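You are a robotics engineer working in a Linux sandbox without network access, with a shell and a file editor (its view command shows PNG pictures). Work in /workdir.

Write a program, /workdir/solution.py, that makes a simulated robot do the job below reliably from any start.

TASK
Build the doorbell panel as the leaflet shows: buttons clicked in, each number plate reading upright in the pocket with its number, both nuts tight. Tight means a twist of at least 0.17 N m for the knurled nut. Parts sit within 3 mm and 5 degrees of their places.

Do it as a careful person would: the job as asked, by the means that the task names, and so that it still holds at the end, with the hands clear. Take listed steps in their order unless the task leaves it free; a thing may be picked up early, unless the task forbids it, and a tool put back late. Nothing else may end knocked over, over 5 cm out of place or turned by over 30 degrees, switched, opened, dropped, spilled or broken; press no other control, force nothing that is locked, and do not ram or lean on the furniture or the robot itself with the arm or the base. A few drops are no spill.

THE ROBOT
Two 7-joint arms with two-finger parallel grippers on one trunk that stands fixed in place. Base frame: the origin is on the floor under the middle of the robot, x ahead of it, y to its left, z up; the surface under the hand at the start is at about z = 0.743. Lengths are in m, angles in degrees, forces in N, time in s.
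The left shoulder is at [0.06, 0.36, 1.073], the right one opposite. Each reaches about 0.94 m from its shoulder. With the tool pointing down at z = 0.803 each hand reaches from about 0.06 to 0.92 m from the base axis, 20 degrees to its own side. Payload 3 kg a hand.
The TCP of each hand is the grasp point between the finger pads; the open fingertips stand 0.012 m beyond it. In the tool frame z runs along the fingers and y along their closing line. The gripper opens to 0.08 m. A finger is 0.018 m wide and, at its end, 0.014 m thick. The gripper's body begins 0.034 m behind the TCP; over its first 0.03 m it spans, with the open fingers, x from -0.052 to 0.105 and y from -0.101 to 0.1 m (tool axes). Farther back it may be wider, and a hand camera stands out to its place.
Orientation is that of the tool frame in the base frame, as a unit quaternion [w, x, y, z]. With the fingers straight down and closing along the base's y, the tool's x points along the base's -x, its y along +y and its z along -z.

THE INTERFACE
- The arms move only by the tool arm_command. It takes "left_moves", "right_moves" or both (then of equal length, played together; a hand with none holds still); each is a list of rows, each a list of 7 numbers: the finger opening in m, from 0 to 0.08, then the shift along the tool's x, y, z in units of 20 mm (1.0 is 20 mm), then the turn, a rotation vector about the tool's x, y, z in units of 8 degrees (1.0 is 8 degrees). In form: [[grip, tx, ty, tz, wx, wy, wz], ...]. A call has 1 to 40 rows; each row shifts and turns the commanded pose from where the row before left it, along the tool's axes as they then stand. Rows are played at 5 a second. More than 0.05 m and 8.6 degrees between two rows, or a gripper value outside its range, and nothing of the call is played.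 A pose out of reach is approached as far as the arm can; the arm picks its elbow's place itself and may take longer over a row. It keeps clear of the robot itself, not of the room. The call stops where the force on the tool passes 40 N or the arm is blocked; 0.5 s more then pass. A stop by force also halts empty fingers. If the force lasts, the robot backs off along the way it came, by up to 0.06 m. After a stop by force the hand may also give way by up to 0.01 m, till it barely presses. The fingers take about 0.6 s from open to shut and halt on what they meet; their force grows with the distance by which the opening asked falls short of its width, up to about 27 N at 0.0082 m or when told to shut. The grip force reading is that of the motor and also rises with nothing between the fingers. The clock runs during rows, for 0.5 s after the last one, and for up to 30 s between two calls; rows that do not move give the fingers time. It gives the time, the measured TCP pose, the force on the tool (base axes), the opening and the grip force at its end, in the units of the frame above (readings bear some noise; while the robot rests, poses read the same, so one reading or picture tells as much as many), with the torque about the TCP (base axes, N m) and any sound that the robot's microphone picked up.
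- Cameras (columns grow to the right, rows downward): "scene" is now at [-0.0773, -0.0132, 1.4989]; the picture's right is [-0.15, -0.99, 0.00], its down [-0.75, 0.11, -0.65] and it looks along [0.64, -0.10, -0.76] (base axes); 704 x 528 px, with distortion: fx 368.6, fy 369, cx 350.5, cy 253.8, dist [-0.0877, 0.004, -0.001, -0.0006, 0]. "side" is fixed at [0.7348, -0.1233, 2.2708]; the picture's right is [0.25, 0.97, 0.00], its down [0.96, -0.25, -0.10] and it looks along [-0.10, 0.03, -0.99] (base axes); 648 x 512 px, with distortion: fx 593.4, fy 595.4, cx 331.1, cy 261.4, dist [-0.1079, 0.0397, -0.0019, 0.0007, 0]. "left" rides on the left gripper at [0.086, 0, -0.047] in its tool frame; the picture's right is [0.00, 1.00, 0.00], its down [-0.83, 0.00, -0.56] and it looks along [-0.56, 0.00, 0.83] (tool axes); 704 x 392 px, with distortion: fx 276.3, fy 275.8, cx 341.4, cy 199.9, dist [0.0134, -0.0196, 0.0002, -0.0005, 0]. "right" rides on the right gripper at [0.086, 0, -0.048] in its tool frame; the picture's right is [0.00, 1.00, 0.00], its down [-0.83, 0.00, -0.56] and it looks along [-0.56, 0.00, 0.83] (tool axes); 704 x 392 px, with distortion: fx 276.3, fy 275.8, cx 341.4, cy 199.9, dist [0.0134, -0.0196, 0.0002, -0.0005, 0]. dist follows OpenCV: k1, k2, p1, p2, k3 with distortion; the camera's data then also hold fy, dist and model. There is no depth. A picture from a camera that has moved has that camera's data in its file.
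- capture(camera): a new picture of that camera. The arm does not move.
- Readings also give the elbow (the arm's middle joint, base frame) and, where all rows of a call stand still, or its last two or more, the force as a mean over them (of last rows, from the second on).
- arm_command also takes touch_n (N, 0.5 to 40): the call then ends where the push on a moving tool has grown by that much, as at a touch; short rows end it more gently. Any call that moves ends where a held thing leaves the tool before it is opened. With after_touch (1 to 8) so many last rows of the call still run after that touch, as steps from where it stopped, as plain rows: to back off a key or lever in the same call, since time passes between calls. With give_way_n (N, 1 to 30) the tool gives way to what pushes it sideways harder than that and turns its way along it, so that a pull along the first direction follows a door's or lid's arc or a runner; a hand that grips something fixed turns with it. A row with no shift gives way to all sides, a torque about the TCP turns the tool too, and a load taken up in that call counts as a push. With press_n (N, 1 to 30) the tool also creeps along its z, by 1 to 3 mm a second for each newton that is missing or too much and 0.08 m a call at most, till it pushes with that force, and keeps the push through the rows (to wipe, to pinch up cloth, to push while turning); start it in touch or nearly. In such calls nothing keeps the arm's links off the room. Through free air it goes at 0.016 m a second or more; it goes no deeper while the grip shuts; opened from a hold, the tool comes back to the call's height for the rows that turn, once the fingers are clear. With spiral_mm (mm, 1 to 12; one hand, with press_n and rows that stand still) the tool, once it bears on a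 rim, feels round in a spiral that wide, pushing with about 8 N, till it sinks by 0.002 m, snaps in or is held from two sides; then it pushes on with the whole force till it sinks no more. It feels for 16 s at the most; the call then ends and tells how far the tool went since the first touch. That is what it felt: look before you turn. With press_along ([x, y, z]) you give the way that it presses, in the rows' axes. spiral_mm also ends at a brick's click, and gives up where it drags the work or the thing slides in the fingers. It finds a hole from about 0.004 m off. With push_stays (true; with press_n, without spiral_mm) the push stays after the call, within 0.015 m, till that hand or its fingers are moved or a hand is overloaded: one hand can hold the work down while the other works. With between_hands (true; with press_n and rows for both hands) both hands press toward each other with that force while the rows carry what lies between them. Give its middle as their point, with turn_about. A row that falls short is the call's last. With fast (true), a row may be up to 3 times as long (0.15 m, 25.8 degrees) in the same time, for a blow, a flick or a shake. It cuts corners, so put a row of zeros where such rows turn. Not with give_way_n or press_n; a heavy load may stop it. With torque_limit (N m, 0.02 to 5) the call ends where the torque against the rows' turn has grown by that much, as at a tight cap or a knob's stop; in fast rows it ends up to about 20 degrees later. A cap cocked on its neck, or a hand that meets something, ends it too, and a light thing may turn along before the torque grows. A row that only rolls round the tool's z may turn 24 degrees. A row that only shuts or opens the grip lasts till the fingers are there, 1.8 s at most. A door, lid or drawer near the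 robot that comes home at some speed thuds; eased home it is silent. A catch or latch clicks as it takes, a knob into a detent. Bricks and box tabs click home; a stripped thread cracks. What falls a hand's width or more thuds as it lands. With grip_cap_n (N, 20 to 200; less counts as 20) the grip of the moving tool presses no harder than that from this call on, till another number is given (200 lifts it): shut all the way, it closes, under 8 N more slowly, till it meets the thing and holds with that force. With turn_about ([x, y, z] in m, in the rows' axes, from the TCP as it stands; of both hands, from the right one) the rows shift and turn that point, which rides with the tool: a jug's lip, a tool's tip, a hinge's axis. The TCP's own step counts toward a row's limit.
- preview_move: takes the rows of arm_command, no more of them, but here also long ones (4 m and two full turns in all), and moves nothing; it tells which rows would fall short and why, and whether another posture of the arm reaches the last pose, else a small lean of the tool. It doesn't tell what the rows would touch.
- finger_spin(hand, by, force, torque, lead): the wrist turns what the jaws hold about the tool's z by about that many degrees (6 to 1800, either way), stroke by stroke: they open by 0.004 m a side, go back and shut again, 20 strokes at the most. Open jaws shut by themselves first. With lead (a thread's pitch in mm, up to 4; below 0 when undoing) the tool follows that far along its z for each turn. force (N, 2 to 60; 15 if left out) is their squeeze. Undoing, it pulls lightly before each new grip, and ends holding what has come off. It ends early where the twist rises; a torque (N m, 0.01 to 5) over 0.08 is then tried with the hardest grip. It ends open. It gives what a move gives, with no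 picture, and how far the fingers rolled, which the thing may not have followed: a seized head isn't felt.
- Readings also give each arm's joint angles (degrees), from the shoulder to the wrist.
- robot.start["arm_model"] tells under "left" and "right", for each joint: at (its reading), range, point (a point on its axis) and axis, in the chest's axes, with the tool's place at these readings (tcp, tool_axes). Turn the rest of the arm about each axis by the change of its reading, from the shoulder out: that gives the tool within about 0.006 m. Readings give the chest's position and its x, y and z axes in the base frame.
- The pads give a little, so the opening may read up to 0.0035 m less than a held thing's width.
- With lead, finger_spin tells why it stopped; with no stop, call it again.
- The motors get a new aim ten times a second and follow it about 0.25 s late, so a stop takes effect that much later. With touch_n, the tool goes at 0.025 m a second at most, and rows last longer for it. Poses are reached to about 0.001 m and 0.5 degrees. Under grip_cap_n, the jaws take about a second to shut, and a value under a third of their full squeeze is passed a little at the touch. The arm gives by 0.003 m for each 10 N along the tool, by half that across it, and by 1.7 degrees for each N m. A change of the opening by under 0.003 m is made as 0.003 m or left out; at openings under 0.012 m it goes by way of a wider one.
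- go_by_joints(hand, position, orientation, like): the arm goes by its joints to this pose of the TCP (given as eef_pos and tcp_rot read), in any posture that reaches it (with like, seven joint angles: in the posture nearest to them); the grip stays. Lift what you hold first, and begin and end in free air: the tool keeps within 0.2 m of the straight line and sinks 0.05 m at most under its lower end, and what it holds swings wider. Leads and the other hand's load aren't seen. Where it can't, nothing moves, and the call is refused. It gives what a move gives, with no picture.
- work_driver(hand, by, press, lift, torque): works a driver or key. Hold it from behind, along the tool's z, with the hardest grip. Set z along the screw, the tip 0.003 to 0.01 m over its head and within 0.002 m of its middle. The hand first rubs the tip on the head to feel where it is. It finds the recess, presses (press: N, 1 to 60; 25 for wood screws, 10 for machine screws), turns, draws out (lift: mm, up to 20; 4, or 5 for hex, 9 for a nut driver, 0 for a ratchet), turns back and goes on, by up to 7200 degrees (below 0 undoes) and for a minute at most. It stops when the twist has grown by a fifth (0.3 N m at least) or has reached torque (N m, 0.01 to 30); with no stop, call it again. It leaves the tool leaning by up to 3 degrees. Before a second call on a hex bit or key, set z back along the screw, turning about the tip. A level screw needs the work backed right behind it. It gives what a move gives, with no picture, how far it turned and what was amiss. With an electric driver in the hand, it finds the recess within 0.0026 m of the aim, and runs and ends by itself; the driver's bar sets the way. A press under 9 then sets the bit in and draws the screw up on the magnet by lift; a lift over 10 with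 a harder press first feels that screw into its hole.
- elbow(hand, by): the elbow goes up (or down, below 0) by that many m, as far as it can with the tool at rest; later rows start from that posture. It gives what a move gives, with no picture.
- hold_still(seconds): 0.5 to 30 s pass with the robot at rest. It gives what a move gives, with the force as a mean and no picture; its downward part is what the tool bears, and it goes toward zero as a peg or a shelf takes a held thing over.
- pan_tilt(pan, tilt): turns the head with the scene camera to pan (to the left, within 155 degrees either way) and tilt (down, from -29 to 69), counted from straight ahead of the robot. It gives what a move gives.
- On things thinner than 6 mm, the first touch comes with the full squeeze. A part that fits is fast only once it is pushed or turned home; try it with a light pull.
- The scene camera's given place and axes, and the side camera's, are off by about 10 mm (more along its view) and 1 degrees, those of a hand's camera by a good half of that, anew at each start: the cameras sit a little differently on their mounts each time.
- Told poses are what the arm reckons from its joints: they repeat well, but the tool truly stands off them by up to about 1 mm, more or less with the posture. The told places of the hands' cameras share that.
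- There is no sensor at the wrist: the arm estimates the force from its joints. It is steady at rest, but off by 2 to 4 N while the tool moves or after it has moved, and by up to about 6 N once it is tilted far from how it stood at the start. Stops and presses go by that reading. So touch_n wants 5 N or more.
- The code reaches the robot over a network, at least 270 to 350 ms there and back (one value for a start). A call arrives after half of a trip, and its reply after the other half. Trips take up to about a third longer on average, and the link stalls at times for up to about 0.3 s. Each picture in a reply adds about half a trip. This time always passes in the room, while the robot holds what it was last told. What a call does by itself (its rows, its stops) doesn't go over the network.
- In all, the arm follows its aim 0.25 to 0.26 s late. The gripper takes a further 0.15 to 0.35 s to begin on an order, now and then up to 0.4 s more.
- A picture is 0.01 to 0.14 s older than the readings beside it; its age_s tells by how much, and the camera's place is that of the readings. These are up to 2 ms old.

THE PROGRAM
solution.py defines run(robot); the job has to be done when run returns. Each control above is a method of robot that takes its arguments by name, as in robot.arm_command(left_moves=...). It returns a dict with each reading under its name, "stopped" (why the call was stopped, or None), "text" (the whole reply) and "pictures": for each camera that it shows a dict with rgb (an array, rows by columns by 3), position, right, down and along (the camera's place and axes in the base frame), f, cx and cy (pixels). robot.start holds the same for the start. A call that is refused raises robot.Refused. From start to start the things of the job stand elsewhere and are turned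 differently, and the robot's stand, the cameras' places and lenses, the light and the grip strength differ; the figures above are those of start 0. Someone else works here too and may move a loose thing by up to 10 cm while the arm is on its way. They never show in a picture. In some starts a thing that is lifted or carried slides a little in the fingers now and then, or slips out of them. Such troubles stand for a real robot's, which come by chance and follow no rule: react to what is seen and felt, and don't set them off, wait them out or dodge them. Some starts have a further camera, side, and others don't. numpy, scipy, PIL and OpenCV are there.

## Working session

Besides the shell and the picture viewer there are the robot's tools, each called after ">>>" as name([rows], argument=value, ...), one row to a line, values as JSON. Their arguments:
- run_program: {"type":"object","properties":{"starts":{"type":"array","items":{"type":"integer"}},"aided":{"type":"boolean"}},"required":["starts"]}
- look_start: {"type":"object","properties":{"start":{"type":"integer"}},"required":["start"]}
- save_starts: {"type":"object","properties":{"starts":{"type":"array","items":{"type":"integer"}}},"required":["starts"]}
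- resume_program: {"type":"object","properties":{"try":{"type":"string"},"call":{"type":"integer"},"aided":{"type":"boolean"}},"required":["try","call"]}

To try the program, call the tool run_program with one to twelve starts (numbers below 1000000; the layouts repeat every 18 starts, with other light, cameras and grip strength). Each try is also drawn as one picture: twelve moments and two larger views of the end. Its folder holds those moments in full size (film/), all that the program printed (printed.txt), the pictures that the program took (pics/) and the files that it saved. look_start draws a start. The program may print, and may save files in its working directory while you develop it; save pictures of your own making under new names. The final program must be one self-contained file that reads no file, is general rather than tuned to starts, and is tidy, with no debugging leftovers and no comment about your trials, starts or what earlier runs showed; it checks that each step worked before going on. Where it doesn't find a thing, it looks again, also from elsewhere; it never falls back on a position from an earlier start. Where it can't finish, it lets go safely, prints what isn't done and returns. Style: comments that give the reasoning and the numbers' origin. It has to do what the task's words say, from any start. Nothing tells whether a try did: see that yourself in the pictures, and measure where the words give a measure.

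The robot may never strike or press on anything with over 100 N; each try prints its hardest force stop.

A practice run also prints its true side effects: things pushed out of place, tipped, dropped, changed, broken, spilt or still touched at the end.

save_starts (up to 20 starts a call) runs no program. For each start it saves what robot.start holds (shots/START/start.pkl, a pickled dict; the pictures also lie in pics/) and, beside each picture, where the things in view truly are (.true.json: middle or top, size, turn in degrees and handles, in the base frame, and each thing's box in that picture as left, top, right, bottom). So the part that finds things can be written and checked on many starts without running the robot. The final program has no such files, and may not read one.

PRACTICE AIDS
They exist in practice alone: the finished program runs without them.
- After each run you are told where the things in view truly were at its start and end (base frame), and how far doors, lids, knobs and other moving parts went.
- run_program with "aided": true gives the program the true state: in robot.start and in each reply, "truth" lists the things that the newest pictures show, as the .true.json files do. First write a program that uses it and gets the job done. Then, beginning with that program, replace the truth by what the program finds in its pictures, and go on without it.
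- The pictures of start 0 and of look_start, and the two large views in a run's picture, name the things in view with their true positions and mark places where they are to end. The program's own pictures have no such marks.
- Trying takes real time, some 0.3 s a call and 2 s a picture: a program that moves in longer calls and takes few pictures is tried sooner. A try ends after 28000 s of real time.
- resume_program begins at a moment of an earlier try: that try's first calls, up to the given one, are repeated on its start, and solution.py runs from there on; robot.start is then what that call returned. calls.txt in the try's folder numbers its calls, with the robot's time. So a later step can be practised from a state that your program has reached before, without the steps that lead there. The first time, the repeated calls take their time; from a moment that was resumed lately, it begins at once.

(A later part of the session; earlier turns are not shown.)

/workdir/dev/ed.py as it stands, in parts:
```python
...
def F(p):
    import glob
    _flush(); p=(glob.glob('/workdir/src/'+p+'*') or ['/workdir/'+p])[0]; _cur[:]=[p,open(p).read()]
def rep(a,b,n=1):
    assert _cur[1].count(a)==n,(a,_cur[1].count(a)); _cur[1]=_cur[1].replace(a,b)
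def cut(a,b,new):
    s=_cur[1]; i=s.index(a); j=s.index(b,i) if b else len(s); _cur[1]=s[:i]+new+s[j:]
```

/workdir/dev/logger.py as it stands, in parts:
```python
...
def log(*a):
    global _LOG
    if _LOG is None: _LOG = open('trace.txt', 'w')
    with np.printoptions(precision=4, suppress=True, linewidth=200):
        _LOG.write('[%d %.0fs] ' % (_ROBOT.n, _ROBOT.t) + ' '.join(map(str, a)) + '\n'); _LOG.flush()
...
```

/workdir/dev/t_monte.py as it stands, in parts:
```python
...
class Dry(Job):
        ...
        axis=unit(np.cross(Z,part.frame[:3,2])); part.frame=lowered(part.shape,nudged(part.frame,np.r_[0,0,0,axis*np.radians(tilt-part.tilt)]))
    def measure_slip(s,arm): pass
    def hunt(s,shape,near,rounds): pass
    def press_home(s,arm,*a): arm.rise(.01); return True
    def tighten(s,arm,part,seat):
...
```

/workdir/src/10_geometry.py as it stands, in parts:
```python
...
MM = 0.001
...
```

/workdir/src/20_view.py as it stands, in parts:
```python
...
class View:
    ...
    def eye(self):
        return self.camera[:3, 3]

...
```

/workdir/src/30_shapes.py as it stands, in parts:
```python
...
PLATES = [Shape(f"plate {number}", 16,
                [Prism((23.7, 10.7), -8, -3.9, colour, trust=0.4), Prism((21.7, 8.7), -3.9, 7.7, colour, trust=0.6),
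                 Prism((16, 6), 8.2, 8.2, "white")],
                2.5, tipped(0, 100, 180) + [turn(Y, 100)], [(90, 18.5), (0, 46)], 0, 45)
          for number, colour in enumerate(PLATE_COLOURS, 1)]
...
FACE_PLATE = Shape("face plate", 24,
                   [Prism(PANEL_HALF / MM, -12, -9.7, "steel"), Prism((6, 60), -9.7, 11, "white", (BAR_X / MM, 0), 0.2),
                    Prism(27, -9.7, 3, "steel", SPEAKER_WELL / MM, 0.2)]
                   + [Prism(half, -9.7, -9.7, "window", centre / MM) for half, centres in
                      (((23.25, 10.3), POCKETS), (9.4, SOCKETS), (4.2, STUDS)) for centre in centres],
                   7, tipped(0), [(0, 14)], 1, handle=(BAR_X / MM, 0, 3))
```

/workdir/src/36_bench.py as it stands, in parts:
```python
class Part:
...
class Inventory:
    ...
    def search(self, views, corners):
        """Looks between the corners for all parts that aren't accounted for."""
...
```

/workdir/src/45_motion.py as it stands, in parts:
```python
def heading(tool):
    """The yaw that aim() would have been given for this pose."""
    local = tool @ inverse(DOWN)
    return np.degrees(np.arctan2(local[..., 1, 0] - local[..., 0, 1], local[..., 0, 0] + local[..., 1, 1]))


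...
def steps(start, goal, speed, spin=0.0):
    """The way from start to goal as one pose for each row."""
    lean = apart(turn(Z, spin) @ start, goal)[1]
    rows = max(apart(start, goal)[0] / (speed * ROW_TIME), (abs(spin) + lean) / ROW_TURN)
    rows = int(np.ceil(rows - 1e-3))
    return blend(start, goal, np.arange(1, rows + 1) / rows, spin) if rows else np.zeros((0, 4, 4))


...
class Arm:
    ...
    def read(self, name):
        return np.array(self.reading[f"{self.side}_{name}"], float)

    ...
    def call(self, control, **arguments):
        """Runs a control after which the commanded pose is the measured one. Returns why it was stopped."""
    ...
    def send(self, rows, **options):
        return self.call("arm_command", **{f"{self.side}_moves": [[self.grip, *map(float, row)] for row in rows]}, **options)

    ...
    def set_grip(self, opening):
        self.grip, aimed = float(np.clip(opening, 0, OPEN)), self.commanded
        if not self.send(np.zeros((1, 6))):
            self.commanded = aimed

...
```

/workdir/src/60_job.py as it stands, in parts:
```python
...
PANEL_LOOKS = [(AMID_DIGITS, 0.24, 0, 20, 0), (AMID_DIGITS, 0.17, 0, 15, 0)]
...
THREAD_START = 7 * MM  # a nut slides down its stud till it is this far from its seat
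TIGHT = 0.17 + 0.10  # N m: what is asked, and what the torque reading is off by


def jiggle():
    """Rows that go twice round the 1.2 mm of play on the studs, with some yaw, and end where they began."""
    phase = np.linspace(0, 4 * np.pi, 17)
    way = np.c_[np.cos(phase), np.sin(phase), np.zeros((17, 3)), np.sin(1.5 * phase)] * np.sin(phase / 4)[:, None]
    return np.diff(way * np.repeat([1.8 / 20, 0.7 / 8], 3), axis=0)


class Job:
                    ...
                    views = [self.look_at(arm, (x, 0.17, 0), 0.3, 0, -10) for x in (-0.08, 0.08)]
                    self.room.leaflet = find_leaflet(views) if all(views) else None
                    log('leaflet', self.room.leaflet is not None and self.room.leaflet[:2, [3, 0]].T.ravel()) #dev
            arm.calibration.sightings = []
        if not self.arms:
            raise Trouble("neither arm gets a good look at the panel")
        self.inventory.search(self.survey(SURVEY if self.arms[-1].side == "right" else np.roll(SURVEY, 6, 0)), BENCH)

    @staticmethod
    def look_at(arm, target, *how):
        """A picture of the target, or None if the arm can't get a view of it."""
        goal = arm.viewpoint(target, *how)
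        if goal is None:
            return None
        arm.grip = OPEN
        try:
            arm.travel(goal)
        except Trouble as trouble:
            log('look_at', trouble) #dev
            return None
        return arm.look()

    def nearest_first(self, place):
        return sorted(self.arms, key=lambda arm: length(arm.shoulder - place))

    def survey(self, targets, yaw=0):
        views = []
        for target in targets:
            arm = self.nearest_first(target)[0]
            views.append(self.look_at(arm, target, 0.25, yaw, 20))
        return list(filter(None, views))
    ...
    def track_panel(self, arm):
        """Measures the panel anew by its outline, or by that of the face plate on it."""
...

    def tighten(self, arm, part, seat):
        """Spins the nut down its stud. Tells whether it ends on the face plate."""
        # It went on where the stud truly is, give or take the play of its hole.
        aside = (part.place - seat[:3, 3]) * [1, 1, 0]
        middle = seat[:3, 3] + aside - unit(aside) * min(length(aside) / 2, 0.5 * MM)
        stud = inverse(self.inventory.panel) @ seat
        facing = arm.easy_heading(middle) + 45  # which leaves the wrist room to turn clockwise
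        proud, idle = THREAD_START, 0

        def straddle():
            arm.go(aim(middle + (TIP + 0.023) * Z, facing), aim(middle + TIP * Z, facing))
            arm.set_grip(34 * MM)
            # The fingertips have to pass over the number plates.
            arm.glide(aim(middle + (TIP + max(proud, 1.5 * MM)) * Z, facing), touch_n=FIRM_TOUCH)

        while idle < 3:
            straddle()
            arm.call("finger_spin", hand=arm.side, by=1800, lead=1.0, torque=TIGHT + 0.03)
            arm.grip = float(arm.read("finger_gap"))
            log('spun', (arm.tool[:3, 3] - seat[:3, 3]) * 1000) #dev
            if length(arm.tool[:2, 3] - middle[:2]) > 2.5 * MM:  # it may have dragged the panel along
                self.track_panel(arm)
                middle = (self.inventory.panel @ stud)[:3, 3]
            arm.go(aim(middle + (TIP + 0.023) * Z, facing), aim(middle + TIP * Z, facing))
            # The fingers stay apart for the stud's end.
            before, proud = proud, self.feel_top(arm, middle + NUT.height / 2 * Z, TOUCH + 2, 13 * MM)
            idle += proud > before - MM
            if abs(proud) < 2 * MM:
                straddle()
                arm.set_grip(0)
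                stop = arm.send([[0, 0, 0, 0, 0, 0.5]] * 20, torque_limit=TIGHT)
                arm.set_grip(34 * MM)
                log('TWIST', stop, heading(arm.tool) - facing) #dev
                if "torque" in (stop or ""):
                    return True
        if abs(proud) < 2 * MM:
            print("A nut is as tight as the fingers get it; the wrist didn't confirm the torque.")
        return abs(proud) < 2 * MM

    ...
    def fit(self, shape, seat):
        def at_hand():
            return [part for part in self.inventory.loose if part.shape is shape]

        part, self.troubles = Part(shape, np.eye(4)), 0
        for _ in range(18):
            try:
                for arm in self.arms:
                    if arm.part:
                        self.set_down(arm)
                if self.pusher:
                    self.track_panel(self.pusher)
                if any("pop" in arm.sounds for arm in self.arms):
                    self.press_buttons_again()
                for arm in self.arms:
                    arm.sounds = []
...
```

```bash
cd /workdir && ls runs | tail -8; for r in runs/031*; do echo $r; grep -E "X spin|finger_spin" $r/trace.txt | cut -c1-420; done | head -60
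```

```text
030_start204
030_start205
030_start208
031_start202
031_start203
031_start205
031_start208
031_start210
runs/031_start202
[116 282s]     finger_spin {'hand': 'right', 'by': 1800, 'lead': 1.0, 'torque': 0.3} [0.5393, 0.2303, 0.8026] F [0.8, 0.5, 0.1] gap 0.0381 0.1 q [56, 59, -8, 67, 8, 55, 103] | {'fingers rolled': '1050.0', 'strokes': '7'}
[116 282s] X spin 1050.0 None
[120 355s]     finger_spin {'hand': 'right', 'by': 900, 'lead': 1.0, 'torque': 0.3} [0.5393, 0.2307, 0.7995] F [1.0, -0.3, -0.2] gap 0.0375 0.1 q [39, 60, 18, 67, -18, 55, -36] | {'fingers rolled': '900.0', 'strokes': '7'}
[120 355s] X spin 900.0 None
[124 369s]     finger_spin {'hand': 'right', 'by': 140, 'lead': 1.0, 'torque': 0.3} [0.5395, 0.2304, 0.7999] F [0.6, 0.0, 1.3] gap 0.0375 0.1 q [55, 59, -6, 67, 6, 54, 92] | {'fingers rolled': '140.0', 'strokes': '2'}
[124 369s] X spin 140.0 None
[301 686s]     finger_spin {'hand': 'right', 'by': 1800, 'lead': 1.0, 'torque': 0.3} [0.5923, -0.0107, 0.8039] F [0.3, -1.7, -0.4] gap 0.0375 0.0 q [47, 39, -15, 106, 16, 37, 115] | {'fingers rolled': '1070.0', 'strokes': '7'}
[301 686s] X spin 1070.0 None
[305 758s]     finger_spin {'hand': 'right', 'by': 900, 'lead': 1.0, 'torque': 0.3} [0.5925, -0.0108, 0.7997] F [1.0, 0.0, 0.0] gap 0.0383 0.1 q [18, 40, 16, 105, -16, 38, -34] | {'fingers rolled': '900.0', 'strokes': '7'}
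[305 758s] X spin 900.0 None
[309 808s]     finger_spin {'hand': 'right', 'by': 900, 'lead': 1.0, 'torque': 0.3} [0.5921, -0.0104, 0.7992] F [0.6, -1.4, 0.1] gap 0.0373 0.0 q [36, 38, -2, 107, 2, 35, 51] | {'fingers rolled': '271.0', 'strokes': '7'}
[309 808s] X spin 271.0 the twist at the wrist rose to the torque asked for
runs/031_start203
[116 274s]     finger_spin {'hand': 'right', 'by': 1800, 'lead': 1.0, 'torque': 0.3} [0.6108, 0.1551, 0.8153] F [-0.3, -0.2, -0.3] gap 0.0374 0.1 q [49, 56, -8, 71, 9, 54, 101] | {'fingers rolled': '1050.0', 'strokes': '7'}
[116 274s] X spin 1050.0 None
[120 345s]     finger_spin {'hand': 'right', 'by': 900, 'lead': 1.0, 'torque': 0.3} [0.6112, 0.1557, 0.813] F [0.2, 0.4, -0.6] gap 0.0374 0.0 q [32, 58, 17, 69, -17, 56, -37] | {'fingers rolled': '900.0', 'strokes': '7'}
[120 345s] X spin 900.0 None
[124 360s]     finger_spin {'hand': 'right', 'by': 140, 'lead': 1.0, 'torque': 0.3} [0.6111, 0.1554, 0.8124] F [-1.9, 0.1, -1.2] gap 0.0374 0.1 q [48, 56, -7, 70, 7, 54, 92] | {'fingers rolled': '140.0', 'strokes': '2'}
[124 360s] X spin 140.0 None
[292 656s]     finger_spin {'hand': 'right', 'by': 1800, 'lead': 1.0, 'torque': 0.3} [0.6775, -0.0837, 0.8152] F [-0.1, 1.2, 0.2] gap 0.0384 0.1 q [40, 43, -18, 97, 18, 42, 115] | {'fingers rolled': '1070.0', 'strokes': '7'}
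[292 656s] X spin 1070.0 None
[296 729s]     finger_spin {'hand': 'right', 'by': 900, 'lead': 1.0, 'torque': 0.3} [0.6775, -0.0832, 0.8121] F [0.4, 0.5, -1.1] gap 0.0375 0.1 q [12, 43, 14, 96, -14, 43, -36] | {'fingers rolled': '900.0', 'strokes': '7'}
[296 729s] X spin 900.0 None
[300 804s]     finger_spin {'hand': 'right', 'by': 900, 'lead': 1.0, 'torque': 0.3} [0.6772, -0.0832, 0.8114] F [-0.4, 0.5, 0.5] gap 0.0374 0.1 q [28, 42, -4, 97, 4, 41, 49] | {'fingers rolled': '628.0', 'strokes': '9'}
[300 804s] X spin 628.0 the twist at the wrist rose to the torque asked for
runs/031_start205
[124 286s]     finger_spin {'hand': 'right', 'by': 1800, 'lead': 1.0, 'torque': 0.3} [0.6056, 0.0905, 0.8095] F [0.6, -0.3, 1.3] gap 0.0378 0.0 q [49, 48, -12, 87, 12, 47, 109] | {'fingers rolled': '1060.0', 'strokes': '7'}
[124 286s] X spin 1060.0 None
[128 358s]     finger_spin {'hand': 'right', 'by': 900, 'lead': 1.0, 'torque': 0.3} [0.6059, 0.0905, 0.8074] F [-1.3, 1.5, 0.6] gap 0.0384 0.1 q [25, 49, 18, 87, -19, 47, -34] | {'fingers rolled': '900.0', 'strokes': '7'}
[128 358s] X spin 900.0 None
[132 372s]     finger_spin {'hand': 'right', 'by': 140, 'lead': 1.0, 'torque': 0.3} [0.6059, 0.0905, 0.8077] F [0.0, -0.3, 1.2] gap 0.0375 0.0 q [46, 48, -8, 87, 8, 46, 90] | {'fingers rolled': '140.0', 'strokes': '2'}
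[132 372s] X spin 140.0 None
[302 667s]     finger_spin {'hand': 'right', 'by': 1800, 'lead': 1.0, 'torque': 0.3} [0.6326, -0.1557, 0.8103] F [1.0, -1.9, -1.1] gap 0.0375 0.1 q [45, 36, -26, 113, 25, 36, 119] | {'fingers rolled': '1080.0', 'strokes': '7'}
[302 667s] X spin 1080.0 None
[306 730s]     finger_spin {'hand': 'right', 'by': 900, 'lead': 1.0, 'torque': 0.3} [0.6318, -0.1557, 0.8085] F [0.7, 0.9, -2.0] gap 0.0375 0.0 q [44, 36, -24, 113, 24, 35, 120] | {'fingers rolled': '900.0', 'strokes': '6'}
[306 730s] X spin 900.0 None
[310 803s]     finger_spin {'hand': 'right', 'by': 900, 'lead': 1.0, 'torque': 0.3} [0.6321, -0.1556, 0.8081] F [1.2, -0.6, 0.2] gap 0.0372 0.1 q [30, 34, -10, 114, 10, 34, -33] | {'fingers rolled': '365.0', 'strokes': '9'}
[310 803s] X spin 365.0 the twist at the wrist rose to the torque asked for
runs/031_start208
[123 293s]     finger_spin {'hand': 'right', 'by': 1800, 'lead': 1.0, 'torque': 0.3} [0.6128, 0.1273, 0.812] F [-0.9, -2.5, 1.0] gap 0.0384 0.1 q [49, 53, -11, 78, 12, 50, 110] | {'fingers rolled': '1060.0', 'strokes': '7'}
[123 293s] X spin 1060.0 None
[127 366s]     finger_spin {'hand': 'right', 'by': 900, 'lead': 1.0, 'torque': 0.3} [0.6135, 0.1274, 0.8081] F [-0.6, -2.8, -0.4] gap 0.0384 0.2 q [29, 54, 17, 78, -19, 50, -35] | {'fingers rolled': '900.0', 'strokes': '7'}
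[127 366s] X spin 900.0 None
[131 381s]     finger_spin {'hand': 'right', 'by': 140, 'lead': 1.0, 'torque': 0.3} [0.6137, 0.127, 0.809] F [2.4, -3.6, 0.7] gap 0.0384 0.1 q [47, 53, -8, 77, 8, 50, 91] | {'fingers rolled': '140.0', 'strokes': '2'}
[131 381s] X spin 140.0 None
[297 674s]     finger_spin {'hand': 'right', 'by': 1800, 'lead': 1.0, 'torque': 0.3} [0.6819, -0.1103, 0.8113] F [-1.0, -3.6, -0.6] gap 0.0384 0.0 q [38, 43, -18, 99, 19, 41, 114] | {'fingers rolled': '1070.0', 'strokes': '7'}
[297 674s] X spin 1070.0 None
[301 747s]     finger_spin {'hand': 'right', 'by': 900, 'lead': 1.0, 'torque': 0.3} [0.6812, -0.1102, 0.8084] F [-0.7, -2.6, -1.0] gap 0.0374 0.0 q [9, 43, 14, 98, -13, 42, -37] | {'fingers rolled': '900.0', 'strokes': '7'}
[301 747s] X spin 900.0 None
[305 822s]     finger_spin {'hand': 'right', 'by': 900, 'lead': 1.0, 'torque': 0.3} [0.6808, -0.1105, 0.8078] F [0.3, -3.1, 0.7] gap 0.0371 0.1 q [10, 42, 14, 98, -15, 41, -35] | {'fingers rolled': '900.0', 'strokes': '7'}
[305 822s] X spin 900.0 None
runs/031_start210
[138 337s]     finger_spin {'hand': 'left', 'by': 1800, 'lead': 1.0, 'torque': 0.3} [0.5586, 0.1515, 0.8101] F [0.6, -0.2, 0.8] gap 0.0382 0.0 q [-29, 39, 49, 125, -49, 39, -192] | {'fingers rolled': '1170.0', 'strokes': '7'}
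[138 337s] X spin 1170.0 None
[142 402s]     finger_spin {'hand': 'left', 'by': 900, 'lead': 1.0, 'torque': 0.3} [0.5584, 0.1516, 0.8068] F [-0.3, -1.9, 0.7] gap 0.0374 0.1 q [-14, 32, 34, 126, -35, 32, -111] | {'fingers rolled': '900.0', 'strokes': '6'}
[142 402s] X spin 900.0 None
[146 430s]     finger_spin {'hand': 'left', 'by': 140, 'lead': 1.0, 'torque': 0.3} [0.5583, 0.1513, 0.8064] F [-1.3, -1.8, 0.8] gap 0.0372 0.1 q [2, 27, 19, 128, -19, 27, -29] | {'fingers rolled': '140.0', 'strokes': '3'}
[146 430s] X spin 140.0 None
[313 745s]     finger_spin {'hand': 'right', 'by': 1800, 'lead': 1.0, 'torque': 0.3} [0.5907, -0.0946, 0.811] F [2.1, 1.8, -0.1] gap 0.0382 0.1 q [50, 34, -23, 117, 24, 33, 119] | {'fingers rolled': '1080.0', 'strokes': '7'}
```

```bash
cd /workdir && python3 dev/report.py 029; cat dev/logger.py; cat dev/build.py
```

```text
029_start200 snaps 8  |5 !fingers didn't close on button@186 !button isn't where it was@191 |15 F40@434 |17 slip-0.5 |18 spin1060 spin1060 TW+38 |19 spin1080 spin1080 TW+19
029_start201 snaps 8  |6 F40@266 !fingers met something on their way to button@267 !button slipped out of fingers@287 !button slipped out of fingers@325 F40@357 |7 !button slipped out of fingers@395 |17 slip0.0 slip2.0 |18 spin1060 spin1060 TW+59 |19 !nut slipped out of fingers@753 spin1070 spin1070 TW+29
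029_start202 snaps 8  |3 !fingers didn't close on button@147 !button isn't where it was@152 |7 !button slipped out of fingers@244 |15 F40@474 |17 slip0.5 |18 spin1060 spin1050 TW-80 spin1050 TW-80 spin870 TW-80 spin752 TW+34 |19 spin1070 spin1070 TW+19
029_start203 snaps 8  |12 slip-0.5 |16 F40@399 |17 slip0.0 slip0.0 |18 spin1060 spin1060 TW-80 spin612 TW+10 |19 spin1070 spin1070 TW+37
029_start204 snaps 8  |11 F40@447 |17 slip-0.5 slip0.0 sp0>0.7 |18 P(1.0,0.6,-0.1) slip-0.5 sp1.5>-1.0 spin1050 spin1050 TW+70 |19 P(1.4,0.1,0.1) slip0.0 spin1070 spin1070 TW+16
029_start205 snaps 8  |12 F40@327 |17 slip0.5 slip0.5 sp0>10.5 sp0>7.2 sp0>6.8 sp0>6.8 !face plate doesn't go into its place@445 P(0.4,0.9,-0.1) slip0.5 |18 spin1060 spin1060 TW+35 |19 spin1080 spin1080 TW-80 spin159 TW+1
029_start206 snaps 8  |1 gone button [-0.2605  0.1179@101 |17 slip-0.5 slip0.0 sp0>-0.1 |18 P(0.5,0.3,-0.0) spin1170 spin994 TW+3 |19 spin1070 spin1070 TW+41
029_start207 snaps 8  |17 slip-0.5 slip0.5 sp0>10.4 sp0>10.4 sp0>10.3 sp0>10.3 !face plate doesn't go into its place@569 P(0.9,0.8,-0.1) slip0.0 |18 spin1170 spin1039 P(1.9,-0.5,0.5) TW+4 |19 spin1150 spin1045 TW+25
029_start208 snaps 8  |0 slip-1.0 |9 F40@354 |10 slip0.0 |16 slip0.0 F40@503 |17 slip0.0 slip0.0 sp0>8.7 sp0>7.8 sp0>7.3 sp0>0.6 |18 P(1.9,0.2,0.1) spin1060 spin1060 TW+46 |19 spin1070 spin1070 TW+32
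029_start209 snaps 8  |12 slip-2.0 sp1.5>0.8 |13 P(0.0,2.1,-0.1) NOWAY here 0.022 there 0.008@374 !right arm finds no clear way@374 NOWAY here 0.022 there 0.008@374 !right arm finds no clear way@374 NOWAY here 0.022 there 0.008@374 !right arm finds no clear way@374 NOWAY here 0.022 there 0.008@374 !right arm finds no clear way@374 NOWAY here 0.022 there 0.008@374 !right arm finds no clear way@374 NOWAY here 0.022 there 0.008@374 !right arm finds no clear way@374 NOWAY here 0.022 there 0.008@374 !right arm finds no clear way@374 NOWAY here 0.022 there 0.008@374 !right arm finds no clear way@374 NOWAY here 0.022 there 0.008@374 !right arm finds no clear way@374 NOWAY here 0.026 there 0.070@376
029_start210 snaps 8  |3 F40@157 |17 slip-0.5 slip0.0 sp0>0.4 |18 P(0.8,1.0,0.0) spin1170 spin1050 TW-80 spin313 TW+35 |19 spin1080 spin1080 TW+26
029_start211 snaps 8  |1 !button has been moved@105 !button isn't where it was@110 slip-0.5 |2 !button slipped out of fingers@149 |8 slip-0.5 |9 !plate 1 slipped out of fingers@434 !plate 1 slipped out of fingers@450 slip3.0 |17 slip4.0 |18 !nut slipped out of fingers@693 spin1070 spin1070 TW+62 |19 !nut slipped out of fingers@747 spin1080 spin1080 TW+41


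# ---------------- development harness ----------------
import pickle as _pickle, time as _time, traceback as _tb, sys as _sys
class Logged:
    def __init__(s, robot):
        s._r = robot; s.start = robot.start; s.Refused = robot.Refused; s.n = 0; s.t = 0
        s._f = open('log.pkl', 'wb'); _pickle.dump(('start', {}, robot.start), s._f); s._f.flush()
    def __getattr__(s, name):
        def f(**k):
            try:
                o = getattr(s._r, name)(**k)
            except s._r.Refused as e:
                _pickle.dump((name, k, 'REFUSED ' + str(e)), s._f); s._f.flush(); log('REFUSED', name, e); raise
            s.n += 1; s.t = o.get('time_s', s.t)
            c = dict(o)
            if c.get('pictures'):
                c['pictures'] = {n: dict(p, rgb=cv2.imencode('.png', np.asarray(p['rgb'], np.uint8))[1].tobytes()) for n, p in o['pictures'].items()}
            _pickle.dump((name, k, c), s._f); s._f.flush()
            if name not in ('capture', 'preview_move'):
                side = k.get('hand') or ('left' if 'left_moves' in k else 'right')
                opts = {a: (len(b) if a.endswith('moves') else b) for a, b in k.items() if a not in ('position', 'orientation', 'like')}
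                if side + '_eef_pos' in o:
                    log('   ', name, opts, o[side + '_eef_pos'], 'F', o[side + '_force'], 'gap', o[side + '_finger_gap'], o[side + '_grasp_force'], 'q', np.round(o[side + '_joint angles']).astype(int).tolist(), '|', {a: str(b)[:150] for a, b in o.items() if a not in s.start and 'mean force' not in a and 'joints allow' not in a and a != 'stops so far'} or '')
            return o
        return f
_LOG = None; _ROBOT = None
def log(*a):
    global _LOG
    if _LOG is None: _LOG = open('trace.txt', 'w')
    with np.printoptions(precision=4, suppress=True, linewidth=200):
        _LOG.write('[%d %.0fs] ' % (_ROBOT.n, _ROBOT.t) + ' '.join(map(str, a)) + '\n'); _LOG.flush()
_inner_run = run
def run(robot):
    global _ROBOT
    _ROBOT = Logged(robot); t0 = _time.time(); c0 = _time.process_time()
    try:
        _inner_run(_ROBOT)
    except Exception:
        log(_tb.format_exc()); print(_tb.format_exc()[-600:])
    print('real %.0f cpu %.0f sim %.0f calls %d' % (_time.time() - t0, _time.process_time() - c0, _ROBOT.t, _ROBOT.n))
def keep(tag, part, views, held=None):
    with open('keep.pkl', 'ab') as f:
        _pickle.dump(dict(tag=tag, n=_ROBOT.n, name=part.shape.name, frame=part.frame, held=held,
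                          views=[dict(n=v.n, camera=v.camera, tool=v.tool, gap=v.gap, cast=v.cast) for v in views]), f)
_look = Arm.look
def _numbered_look(arm):
    v = _look(arm); v.n = _ROBOT.n; return v
Arm.look = _numbered_look
def checkpoint(job, done):
    parts = lambda ps: [(p.shape.name, p.frame, p.troubles) for p in ps]
    arms = [job.arms[0], job.arms[0].other]
    state = dict(done=done, n=_ROBOT.n, loose=parts(job.inventory.loose), fitted=parts(job.inventory.fitted), leaflet=job.room.leaflet, panel=job.inventory.panel, pusher=job.pusher and job.pusher.side,
                 start=job.first_start if hasattr(job, 'first_start') else None,
                 arms=[dict(side=a.side, seed=a.calibration.seed, values=a.calibration.values, panel=a.panel, cast=a.calibration.cast, rest=a.rest, ready=a.ready, grip=a.grip, reading=a.reading, commanded=a.commanded) for a in arms])
    for a in state['arms']: a['reading'] = {k: v for k, v in a['reading'].items() if k != 'pictures'}
    _pickle.dump(state, open('state_%d.pkl' % done, 'wb')); log('=== STEP', done, STEPS[done][0].name if done < len(STEPS) else 'end')
def resume(job):
    """With /workdir/tmp/resume.txt ('run step') and a robot time above zero, restores that checkpoint."""
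    if _ROBOT.start.get('time_s', 1) == 0: return None
    folder, done = open('/workdir/tmp/resume.txt').read().split()
    state = _pickle.load(open('/workdir/runs/%s/state_%s.pkl' % (folder, done), 'rb'))
    job.first_start = _ROBOT.start = state['start'] or _pickle.load(open('/workdir/runs/%s/log.pkl' % folder, 'rb'))[2]
    shapes = {s.name: s for s in KIT}; arms = []
    for a in state['arms']:
        arm = Arm(_ROBOT, a['side'], job.room, a['seed']); c = arm.calibration; c.values, c.panel, c.cast = a['values'], a['panel'], a['cast']
        arm.rest, arm.ready, arm.grip, arm.reading, arm.commanded = a['rest'], a['ready'], a['grip'], a['reading'], a['commanded']; arms.append(arm)
    arms[0].other, arms[1].other = arms[1], arms[0]; job.arms = [a for a in arms if a.ready]
    job.room.leaflet, job.room.margin = state['leaflet'], 15 * MM
    job.inventory.loose, job.inventory.fitted = ([Part(shapes[n], f) for n, f, _ in state[k]] for k in ('loose', 'fitted'))
    job.inventory.panel = state.get('panel', np.eye(4)); job.pusher = {a.side: a for a in arms}.get(state.get('pusher', arms[0].side))
    return state['done']
import os as _os, json as _json
_CHAOS = _json.load(open('/workdir/tmp/chaos.json')) if _os.path.exists('/workdir/tmp/chaos.json') else {}
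_DICE = np.random.default_rng(int(''.join(c for c in _os.getcwd() if c.isdigit()) or 0)); _TESTED = set()
def chaos(job, arm, move):
    """Practice only: lets go of a part over the panel, to test the recovery."""
    part = arm.part; kind = part.shape.name.split()[0]; step = len(job.inventory.fitted), part.shape.name
    if step in _TESTED or not move.direct: return
    _TESTED.add(step)
    if _DICE.random() >= _CHAOS.get(kind, 0): return
    spot = np.r_[_DICE.uniform(-1, 1, 2) * (0.13, 0.075), 0]
    if kind == 'button' and arm.side == 'left' and _DICE.random() < 0.3: spot += [p for p in job.inventory.loose if p.shape is FACE_PLATE][0].place * [1, 1, 0]
    if kind == 'face': spot = part.place * [1, 1, 0] * _DICE.uniform(*_CHAOS.get('share', (0.1, 0.9)))
    goal = pose(spot - part.place * [1, 1, 0]) @ arm.aimed; goal = shift(z=CRUISE - arm.lowest(goal)) @ goal
    try: arm.travel(goal)
    except Trouble: 
        if arm.part: return
        raise
    log('CHAOS', part.shape.name, spot); arm.part = None; arm.set_grip(arm.read("finger_gap") + 8 * MM)
    raise Trouble(f"the {part.shape.name} was let go")
if _CHAOS:
    _fit = Job.fit
    def _going_on(job, shape, seat):
        try: _fit(job, shape, seat)
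        except Trouble as t:
            log('CHAOS gave up', t); print('gave up', t)
            if shape is FACE_PLATE: raise
    Job.fit = _going_on
    STEPS = STEPS[:_CHAOS.get('steps', 20)]
def final_look(job):
    if job.arms and not any(a.part for a in job.arms):
        arm = job.arms[0]; views = [job.look_at(arm, (0, 0, 0), 0.2, 0, p, r) for p, r in ((15, 0), (-15, 0))]
        keep('final', Part(FACE_PLATE, np.eye(4)), list(filter(None, views)))
def culprit(arm, joints, reached=None):
    if reached is not None and not reached.all(): return 'unreached at %d/%d %s' % (np.argmin(reached), len(reached), joints[np.argmin(reached)].round())
    c, r = arm.spheres(joints); o, sz = arm.other.spheres(arm.other.read('joint angles')); large = sz > .02
    opts = {'other': (length(c[:, :, None] - o[large]) - sz[large] - .06).min(2) - r, 'room': arm.room.clearance(c) - r + 1e-6}
    for i, (lo, hi) in enumerate(FURNITURE): opts['box%d' % i] = box_distance(c, lo, hi) - r
    k = min(opts, key=lambda k: opts[k].min()); i, j = np.unravel_index(np.argmin(opts[k]), opts[k].shape)
    return '%s %.3f row %d/%d sphere %d at %s' % (k, opts[k].min(), i, len(joints), j, c[i, j].round(2))
"""build.py [main.py] [--final]: concatenates src into solution.py. Lines ending in '#dev' are dropped from the final file."""
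import sys, glob
final = '--final' in sys.argv
mains = [a for a in sys.argv[1:] if not a.startswith('--')]
text = ''.join(open(f).read().rstrip('\n') + '\n\n\n' for f in sorted(glob.glob('/workdir/src/*.py')) + mains)
if final:
    text = ''.join(l for l in text.splitlines(True) if not l.rstrip().endswith('#dev')).rstrip('\n') + '\n'
else:
    text += open('/workdir/dev/logger.py').read()
compile(text, 'solution.py', 'exec')
open('/workdir/solution.py', 'w').write(text)
print(len(text.splitlines()), 'lines')
```

```bash
cd /workdir && cat > tmp/nutplot.py <<'E'
import re,glob,numpy as np
for f in sorted(glob.glob('/workdir/runs/031*/trace.txt')):
    print(f.split('/')[-2]); s=''
    for l in open(f):
        m=re.search(r'\] X (\w+) (.*)',l)
        if not m: continue
        k,t=m.groups()
        if k=='spin': continue
        v=np.array([float(x) for x in re.search(r'\[(.*?)\]',t).group(1).split()])
        if k=='turn':
            a=t.split(); s+=' %s:%+.2f(%.1f)'%(-int(a[0]),v.mean(),float(a[1])*1000)
        else:
            s+=' %s %+.2f'%(k,v.mean())+(' F'+t.split()[0] if k=='grip' else '')
            if k=='open': print('  ',s); s=''
E
python3 tmp/nutplot.py; grep -n "NUT" src/30_shapes.py
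```

```text
031_start202
    free +0.09 grip +0.11 F30.2 12:+0.02(23.5) 20:+0.11(23.5) 28:+0.02(23.5) 36:-0.03(23.5) 44:-0.08(23.5) 52:+0.05(23.5) 60:+0.02(23.5) 68:+0.12(23.5) 76:+0.19(23.5) 84:+0.11(24.0) 92:+0.00(24.0) 100:-0.13(23.8) 108:+0.03(23.2) 115:+0.05(23.8) open -0.18
    free +0.01 grip +0.08 F29.7 12:+0.24(24.0) 20:+0.04(24.0) 28:-0.08(24.0) 36:-0.01(23.2) 44:+0.15(23.5) 52:+0.05(24.0) open -0.05
    free -0.05 grip -0.04 F30.3 12:-0.10(24.0) 20:-0.12(23.2) 27:+0.04(23.5) 36:-0.08(24.0) 44:+0.10(24.0) 52:-0.15(23.8) open -0.07
    free +0.01 grip +0.00 F30.0 12:-0.18(24.0) 20:-0.09(23.2) 27:+0.22(23.5) 35:+0.06(24.0) 44:-0.16(24.0) 52:-0.13(23.8) open -0.06
031_start203
    free +0.04 grip -0.01 F26.0 12:+0.16(23.6) 20:-0.08(23.6) 28:+0.10(23.6) 36:+0.07(23.6) 44:-0.03(23.6) 52:+0.21(23.6) 60:+0.14(23.6) 68:+0.05(23.6) 76:+0.14(23.6) 84:+0.36(23.5) 92:+0.11(23.6) 100:-0.01(24.1) 108:-0.18(24.2) 116:+0.01(23.6) open +0.12
    free -0.00 grip -0.05 F26.0 12:+0.07(23.4) 19:+0.15(23.4) 28:+0.04(24.0) 36:+0.23(24.2) 44:+0.04(24.0) 52:+0.04(23.4) open +0.10
    free +0.02 grip +0.03 F26.5 12:-0.01(23.9) 20:-0.11(23.4) 28:+0.18(23.6) 35:+0.24(24.1) 44:+0.01(24.1) 52:-0.10(23.6) open -0.00
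    free -0.01 grip -0.07 F25.8 12:-0.02(23.9) 20:-0.02(23.4) 27:+0.11(23.6) 36:+0.19(24.2) 44:+0.20(24.1) 52:+0.05(23.5) open +0.12
031_start205
    free +0.11 grip +0.12 F29.6 12:+0.05(23.5) 20:-0.08(23.5) 28:+0.04(23.2) 36:-0.04(23.2) 44:-0.00(23.2) 52:-0.07(23.2) 60:-0.04(23.2) 68:+0.04(23.2) 75:+0.30(23.2) 84:+0.15(23.8) 92:+0.27(24.1) 100:-0.05(24.1) 108:-0.05(23.5) 115:+0.19(23.5) open -0.03
    free +0.03 grip +0.00 F29.1 11:+0.18(23.5) 19:+0.10(24.1) 28:-0.04(24.1) 36:-0.12(23.5) 44:+0.08(23.2) 51:+0.11(23.8) open -0.02
    free +0.12 grip +0.01 F28.9 12:-0.11(23.2) 20:+0.23(23.5) 28:+0.13(24.1) 36:+0.15(24.1) 44:-0.03(23.8) 52:+0.13(23.2) open +0.01
    free +0.12 grip +0.07 F29.0 12:+0.07(23.5) 19:+0.37(23.5) 28:+0.07(24.1) 36:+0.07(24.1) 44:-0.12(23.8) 52:+0.04(23.2) open -0.04
031_start208
    free +0.04 grip -0.06 F44.0 12:-0.15(23.0) 20:-0.02(23.0) 28:+0.03(23.0) 36:+0.03(23.0) 44:+0.00(23.0) 52:+0.05(23.0) 60:+0.04(23.0) 68:+0.05(23.0) 76:-0.09(23.0) 84:-0.01(23.0) 92:+0.09(23.0) 99:+0.04(23.0) 107:+0.23(23.0) 115:+0.23(23.4) open -0.04
    free -0.06 grip +0.04 F44.3 11:+0.18(23.4) 19:+0.00(24.0) 28:-0.18(23.7) 36:-0.09(23.4) 43:+0.17(23.0) 51:+0.09(23.7) open -0.08
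    free +0.03 grip +0.10 F44.1 11:+0.07(24.0) 20:+0.00(23.7) 28:-0.06(23.0) 35:+0.23(23.0) 43:+0.28(23.0) 51:+0.13(23.7) open -0.02
    free +0.02 grip -0.04 F43.6 11:+0.20(23.4) 19:+0.12(24.0) 28:-0.06(24.0) 36:-0.28(23.4) 43:+0.11(23.0) 51:+0.09(23.7) open -0.15
031_start210
    free +0.06 grip +0.17 F25.0 12:+0.21(24.0) 20:+0.13(24.2) 28:+0.18(24.0) 36:+0.11(23.5) 43:+0.31(23.8) 52:+0.27(24.2) 60:+0.27(24.2) 68:+0.17(23.8) 75:+0.46(23.5) 83:+0.26(24.0) 92:+0.29(24.2) 100:+0.10(24.0) 108:+0.08(23.5) 116:+0.32(23.8) open +0.19
    free +0.24 grip +0.34 F25.1 12:+0.26(24.0) 20:+0.15(24.2) 28:+0.10(24.0) 36:+0.02(23.5) 43:+0.29(23.8) 52:+0.31(24.0) open +0.23
    free -0.06 grip +0.05 F25.1 12:+0.09(24.2) 20:-0.06(24.0) 28:-0.18(23.5) 36:+0.07(23.5) 44:+0.06(24.0) 52:+0.05(24.2) open +0.00
    free +0.12 grip +0.19 F24.5 12:+0.26(24.2) 20:+0.22(24.0) 28:+0.16(23.5) 35:+0.37(23.5) 44:+0.22(24.0) 52:+0.21(24.2) open +0.16
140:NUT = Shape("nut", 16, [Prism(12.3, -3, 8, "steel"), Prism(7, -8, -3, "steel", trust=0.5),
```

```bash
cd /workdir && cat dev/ed.py && cat > tmp/e.py <<'E'
exec(open('/workdir/dev/ed.py').read())
F('60')
rep('''TIGHT = 0.17 + 0.10  # N m: what is asked, and what the torque reading is off by
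''','''TIGHT = 0.17 + 0.10  # N m: what is asked, and what the torque reading is off by
CLOCKWISE = [0, 0, 0, 0, 0, 0.5]  # a row of 4 degrees
''')
rep("[1.8 / 20, 0.7 / 8]","[2.2 / 20, 0.7 / 8]")
rep('''    def tighten(self, arm, part, seat):
''','''    @staticmethod
    def twist_fast(arm):
        """Turns the squeezed nut on in short steps. Tells whether it stands while the pads slip."""
        # They then ride up on its ribs, which parts the jaws by 0.8 mm. The turn has to end there:
        # on their way down the ribs' far side they would urge the nut back.
        gaps = [arm.read("finger_gap")]
        for _ in range(8):
            arm.send([CLOCKWISE] * 2)
            gaps.append(arm.read("finger_gap"))
            if gaps[-1] - min(gaps) > 0.35 * MM:
                return True
        return False

    def tighten(self, arm, part, seat):
''')
rep('''        proud, idle = THREAD_START, 0
''','''        proud, idle, stops = THREAD_START, 0, []
''')
rep('''            arm.call("finger_spin", hand=arm.side, by=1800, lead=1.0, torque=TIGHT + 0.03)
''','''            stops.append(arm.call("finger_spin", hand=arm.side, by=1800, lead=1.0, torque=TIGHT))
''')
cut('''                stop = arm.send([[0, 0, 0, 0, 0, 0.5]] * 20, torque_limit=TIGHT)
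''','''        if abs(proud) < 2 * MM:
            print(''','''                stops.append(arm.send([CLOCKWISE] * 20, torque_limit=TIGHT))
                log('TWIST', stops[-1], heading(arm.tool) - facing) #dev
                stands = self.twist_fast(arm)
                log('STANDS', stands, heading(arm.tool) - facing) #dev
                arm.set_grip(34 * MM)
                if stands and "torque" in str(stops[-2:]):
                    return True
''')
rep('''        part, self.troubles = Part(shape, np.eye(4)), 0
''','''        part, self.troubles = Part(shape, np.eye(4)), 0
        if shape in (PLATES[0], FACE_PLATE):  # eight parts pressed home make the panel creep by up to 1 mm
            self.pusher = self.pusher or self.arms[0]
''')
E
python3 tmp/e.py; sed -n '/def twist_fast/,/def secure/p' src/60_job.py
```

```text
"""Small editing helpers: F(path) opens, rep(a,b) replaces, cut(a,b,new) replaces from a up to b."""
import atexit
_cur=[None,None]
def _flush():
    if _cur[0]: open(_cur[0],'w').write(_cur[1])
atexit.register(_flush)
def F(p):
    import glob
    _flush(); p=(glob.glob('/workdir/src/'+p+'*') or ['/workdir/'+p])[0]; _cur[:]=[p,open(p).read()]
def rep(a,b,n=1):
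    assert _cur[1].count(a)==n,(a,_cur[1].count(a)); _cur[1]=_cur[1].replace(a,b)
def cut(a,b,new):
    s=_cur[1]; i=s.index(a); j=s.index(b,i) if b else len(s); _cur[1]=s[:i]+new+s[j:]
    def twist_fast(arm):
        """Turns the squeezed nut on in short steps. Tells whether it stands while the pads slip."""
        # They then ride up on its ribs, which parts the jaws by 0.8 mm. The turn has to end there:
        # on their way down the ribs' far side they would urge the nut back.
        gaps = [arm.read("finger_gap")]
        for _ in range(8):
            arm.send([CLOCKWISE] * 2)
            gaps.append(arm.read("finger_gap"))
            if gaps[-1] - min(gaps) > 0.35 * MM:
                return True
        return False

    def tighten(self, arm, part, seat):
        """Spins the nut down its stud. Tells whether it ends on the face plate."""
        # It went on where the stud truly is, give or take the play of its hole.
        aside = (part.place - seat[:3, 3]) * [1, 1, 0]
        middle = seat[:3, 3] + aside - unit(aside) * min(length(aside) / 2, 0.5 * MM)
        stud = inverse(self.inventory.panel) @ seat
        facing = arm.easy_heading(middle) + 45  # which leaves the wrist room to turn clockwise
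        proud, idle, stops = THREAD_START, 0, []

        def straddle():
            arm.go(aim(middle + (TIP + 0.023) * Z, facing), aim(middle + TIP * Z, facing))
            arm.set_grip(34 * MM)
            # The fingertips have to pass over the number plates.
            arm.glide(aim(middle + (TIP + max(proud, 1.5 * MM)) * Z, facing), touch_n=FIRM_TOUCH)

        while idle < 3:
            straddle()
            stops.append(arm.call("finger_spin", hand=arm.side, by=1800, lead=1.0, torque=TIGHT))
            arm.grip = float(arm.read("finger_gap"))
            log('spun', (arm.tool[:3, 3] - seat[:3, 3]) * 1000) #dev
            if length(arm.tool[:2, 3] - middle[:2]) > 2.5 * MM:  # it may have dragged the panel along
                self.track_panel(arm)
                middle = (self.inventory.panel @ stud)[:3, 3]
            arm.go(aim(middle + (TIP + 0.023) * Z, facing), aim(middle + TIP * Z, facing))
            # The fingers stay apart for the stud's end.
            before, proud = proud, self.feel_top(arm, middle + NUT.height / 2 * Z, TOUCH + 2, 13 * MM)
            idle += proud > before - MM
            if abs(proud) < 2 * MM:
                straddle()
                arm.set_grip(0)
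                stops.append(arm.send([CLOCKWISE] * 20, torque_limit=TIGHT))
                log('TWIST', stops[-1], heading(arm.tool) - facing) #dev
                stands = self.twist_fast(arm)
                log('STANDS', stands, heading(arm.tool) - facing) #dev
                arm.set_grip(34 * MM)
                if stands and "torque" in str(stops[-2:]):
                    return True
        if abs(proud) < 2 * MM:
            print("A nut is as tight as the fingers get it; the wrist didn't confirm the torque.")
        return abs(proud) < 2 * MM

    def secure(self, arm, seat):
```

```bash
cd /workdir && cat > tmp/e.py <<'E'
exec(open('/workdir/dev/ed.py').read())
F('60')
rep("proud, idle, stops = THREAD_START, 0, []","proud, idle = THREAD_START, 0")
rep('''stops.append(arm.call("finger_spin", hand=arm.side, by=1800, lead=1.0, torque=TIGHT))''','''stops = [arm.call("finger_spin", hand=arm.side, by=1800, lead=1.0, torque=TIGHT)]''')
rep("str(stops[-2:])","str(stops)")
F('dev/t_monte.py')
rep("    def measure_slip(s,arm): pass\n","    def measure_slip(s,arm): pass\n    def track_panel(s,arm): [s.look_at(arm,*l) for l in PANEL_LOOKS]; s.pusher=None\n")
F('dev/report.py')
rep("        elif 'finger_spin' in t: e='spin'+re.search(r\"rolled': '(\\d+)\",t).group(1)","        elif t.startswith('STANDS'): e='ST'+('+' if 'True' in t else '-')+'%.0f'%((-float(t.split()[-1])+90)%360-90)\n        elif 'finger_spin' in t: e='spin'+re.search(r\"rolled': '(\\d+)\",t).group(1)")
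E
python3 tmp/e.py; python3 dev/build.py; OMP_NUM_THREADS=1 python3 dev/t_monte.py 1 1; (OMP_NUM_THREADS=1 nohup nice python3 dev/t_monte.py 400 30 > tmp/monte400.txt 2>&1 &)
```

```text
2325 lines
1 [-0.05 -0.46] yaw 7 cpu 24  arms 2, setup events 0
```

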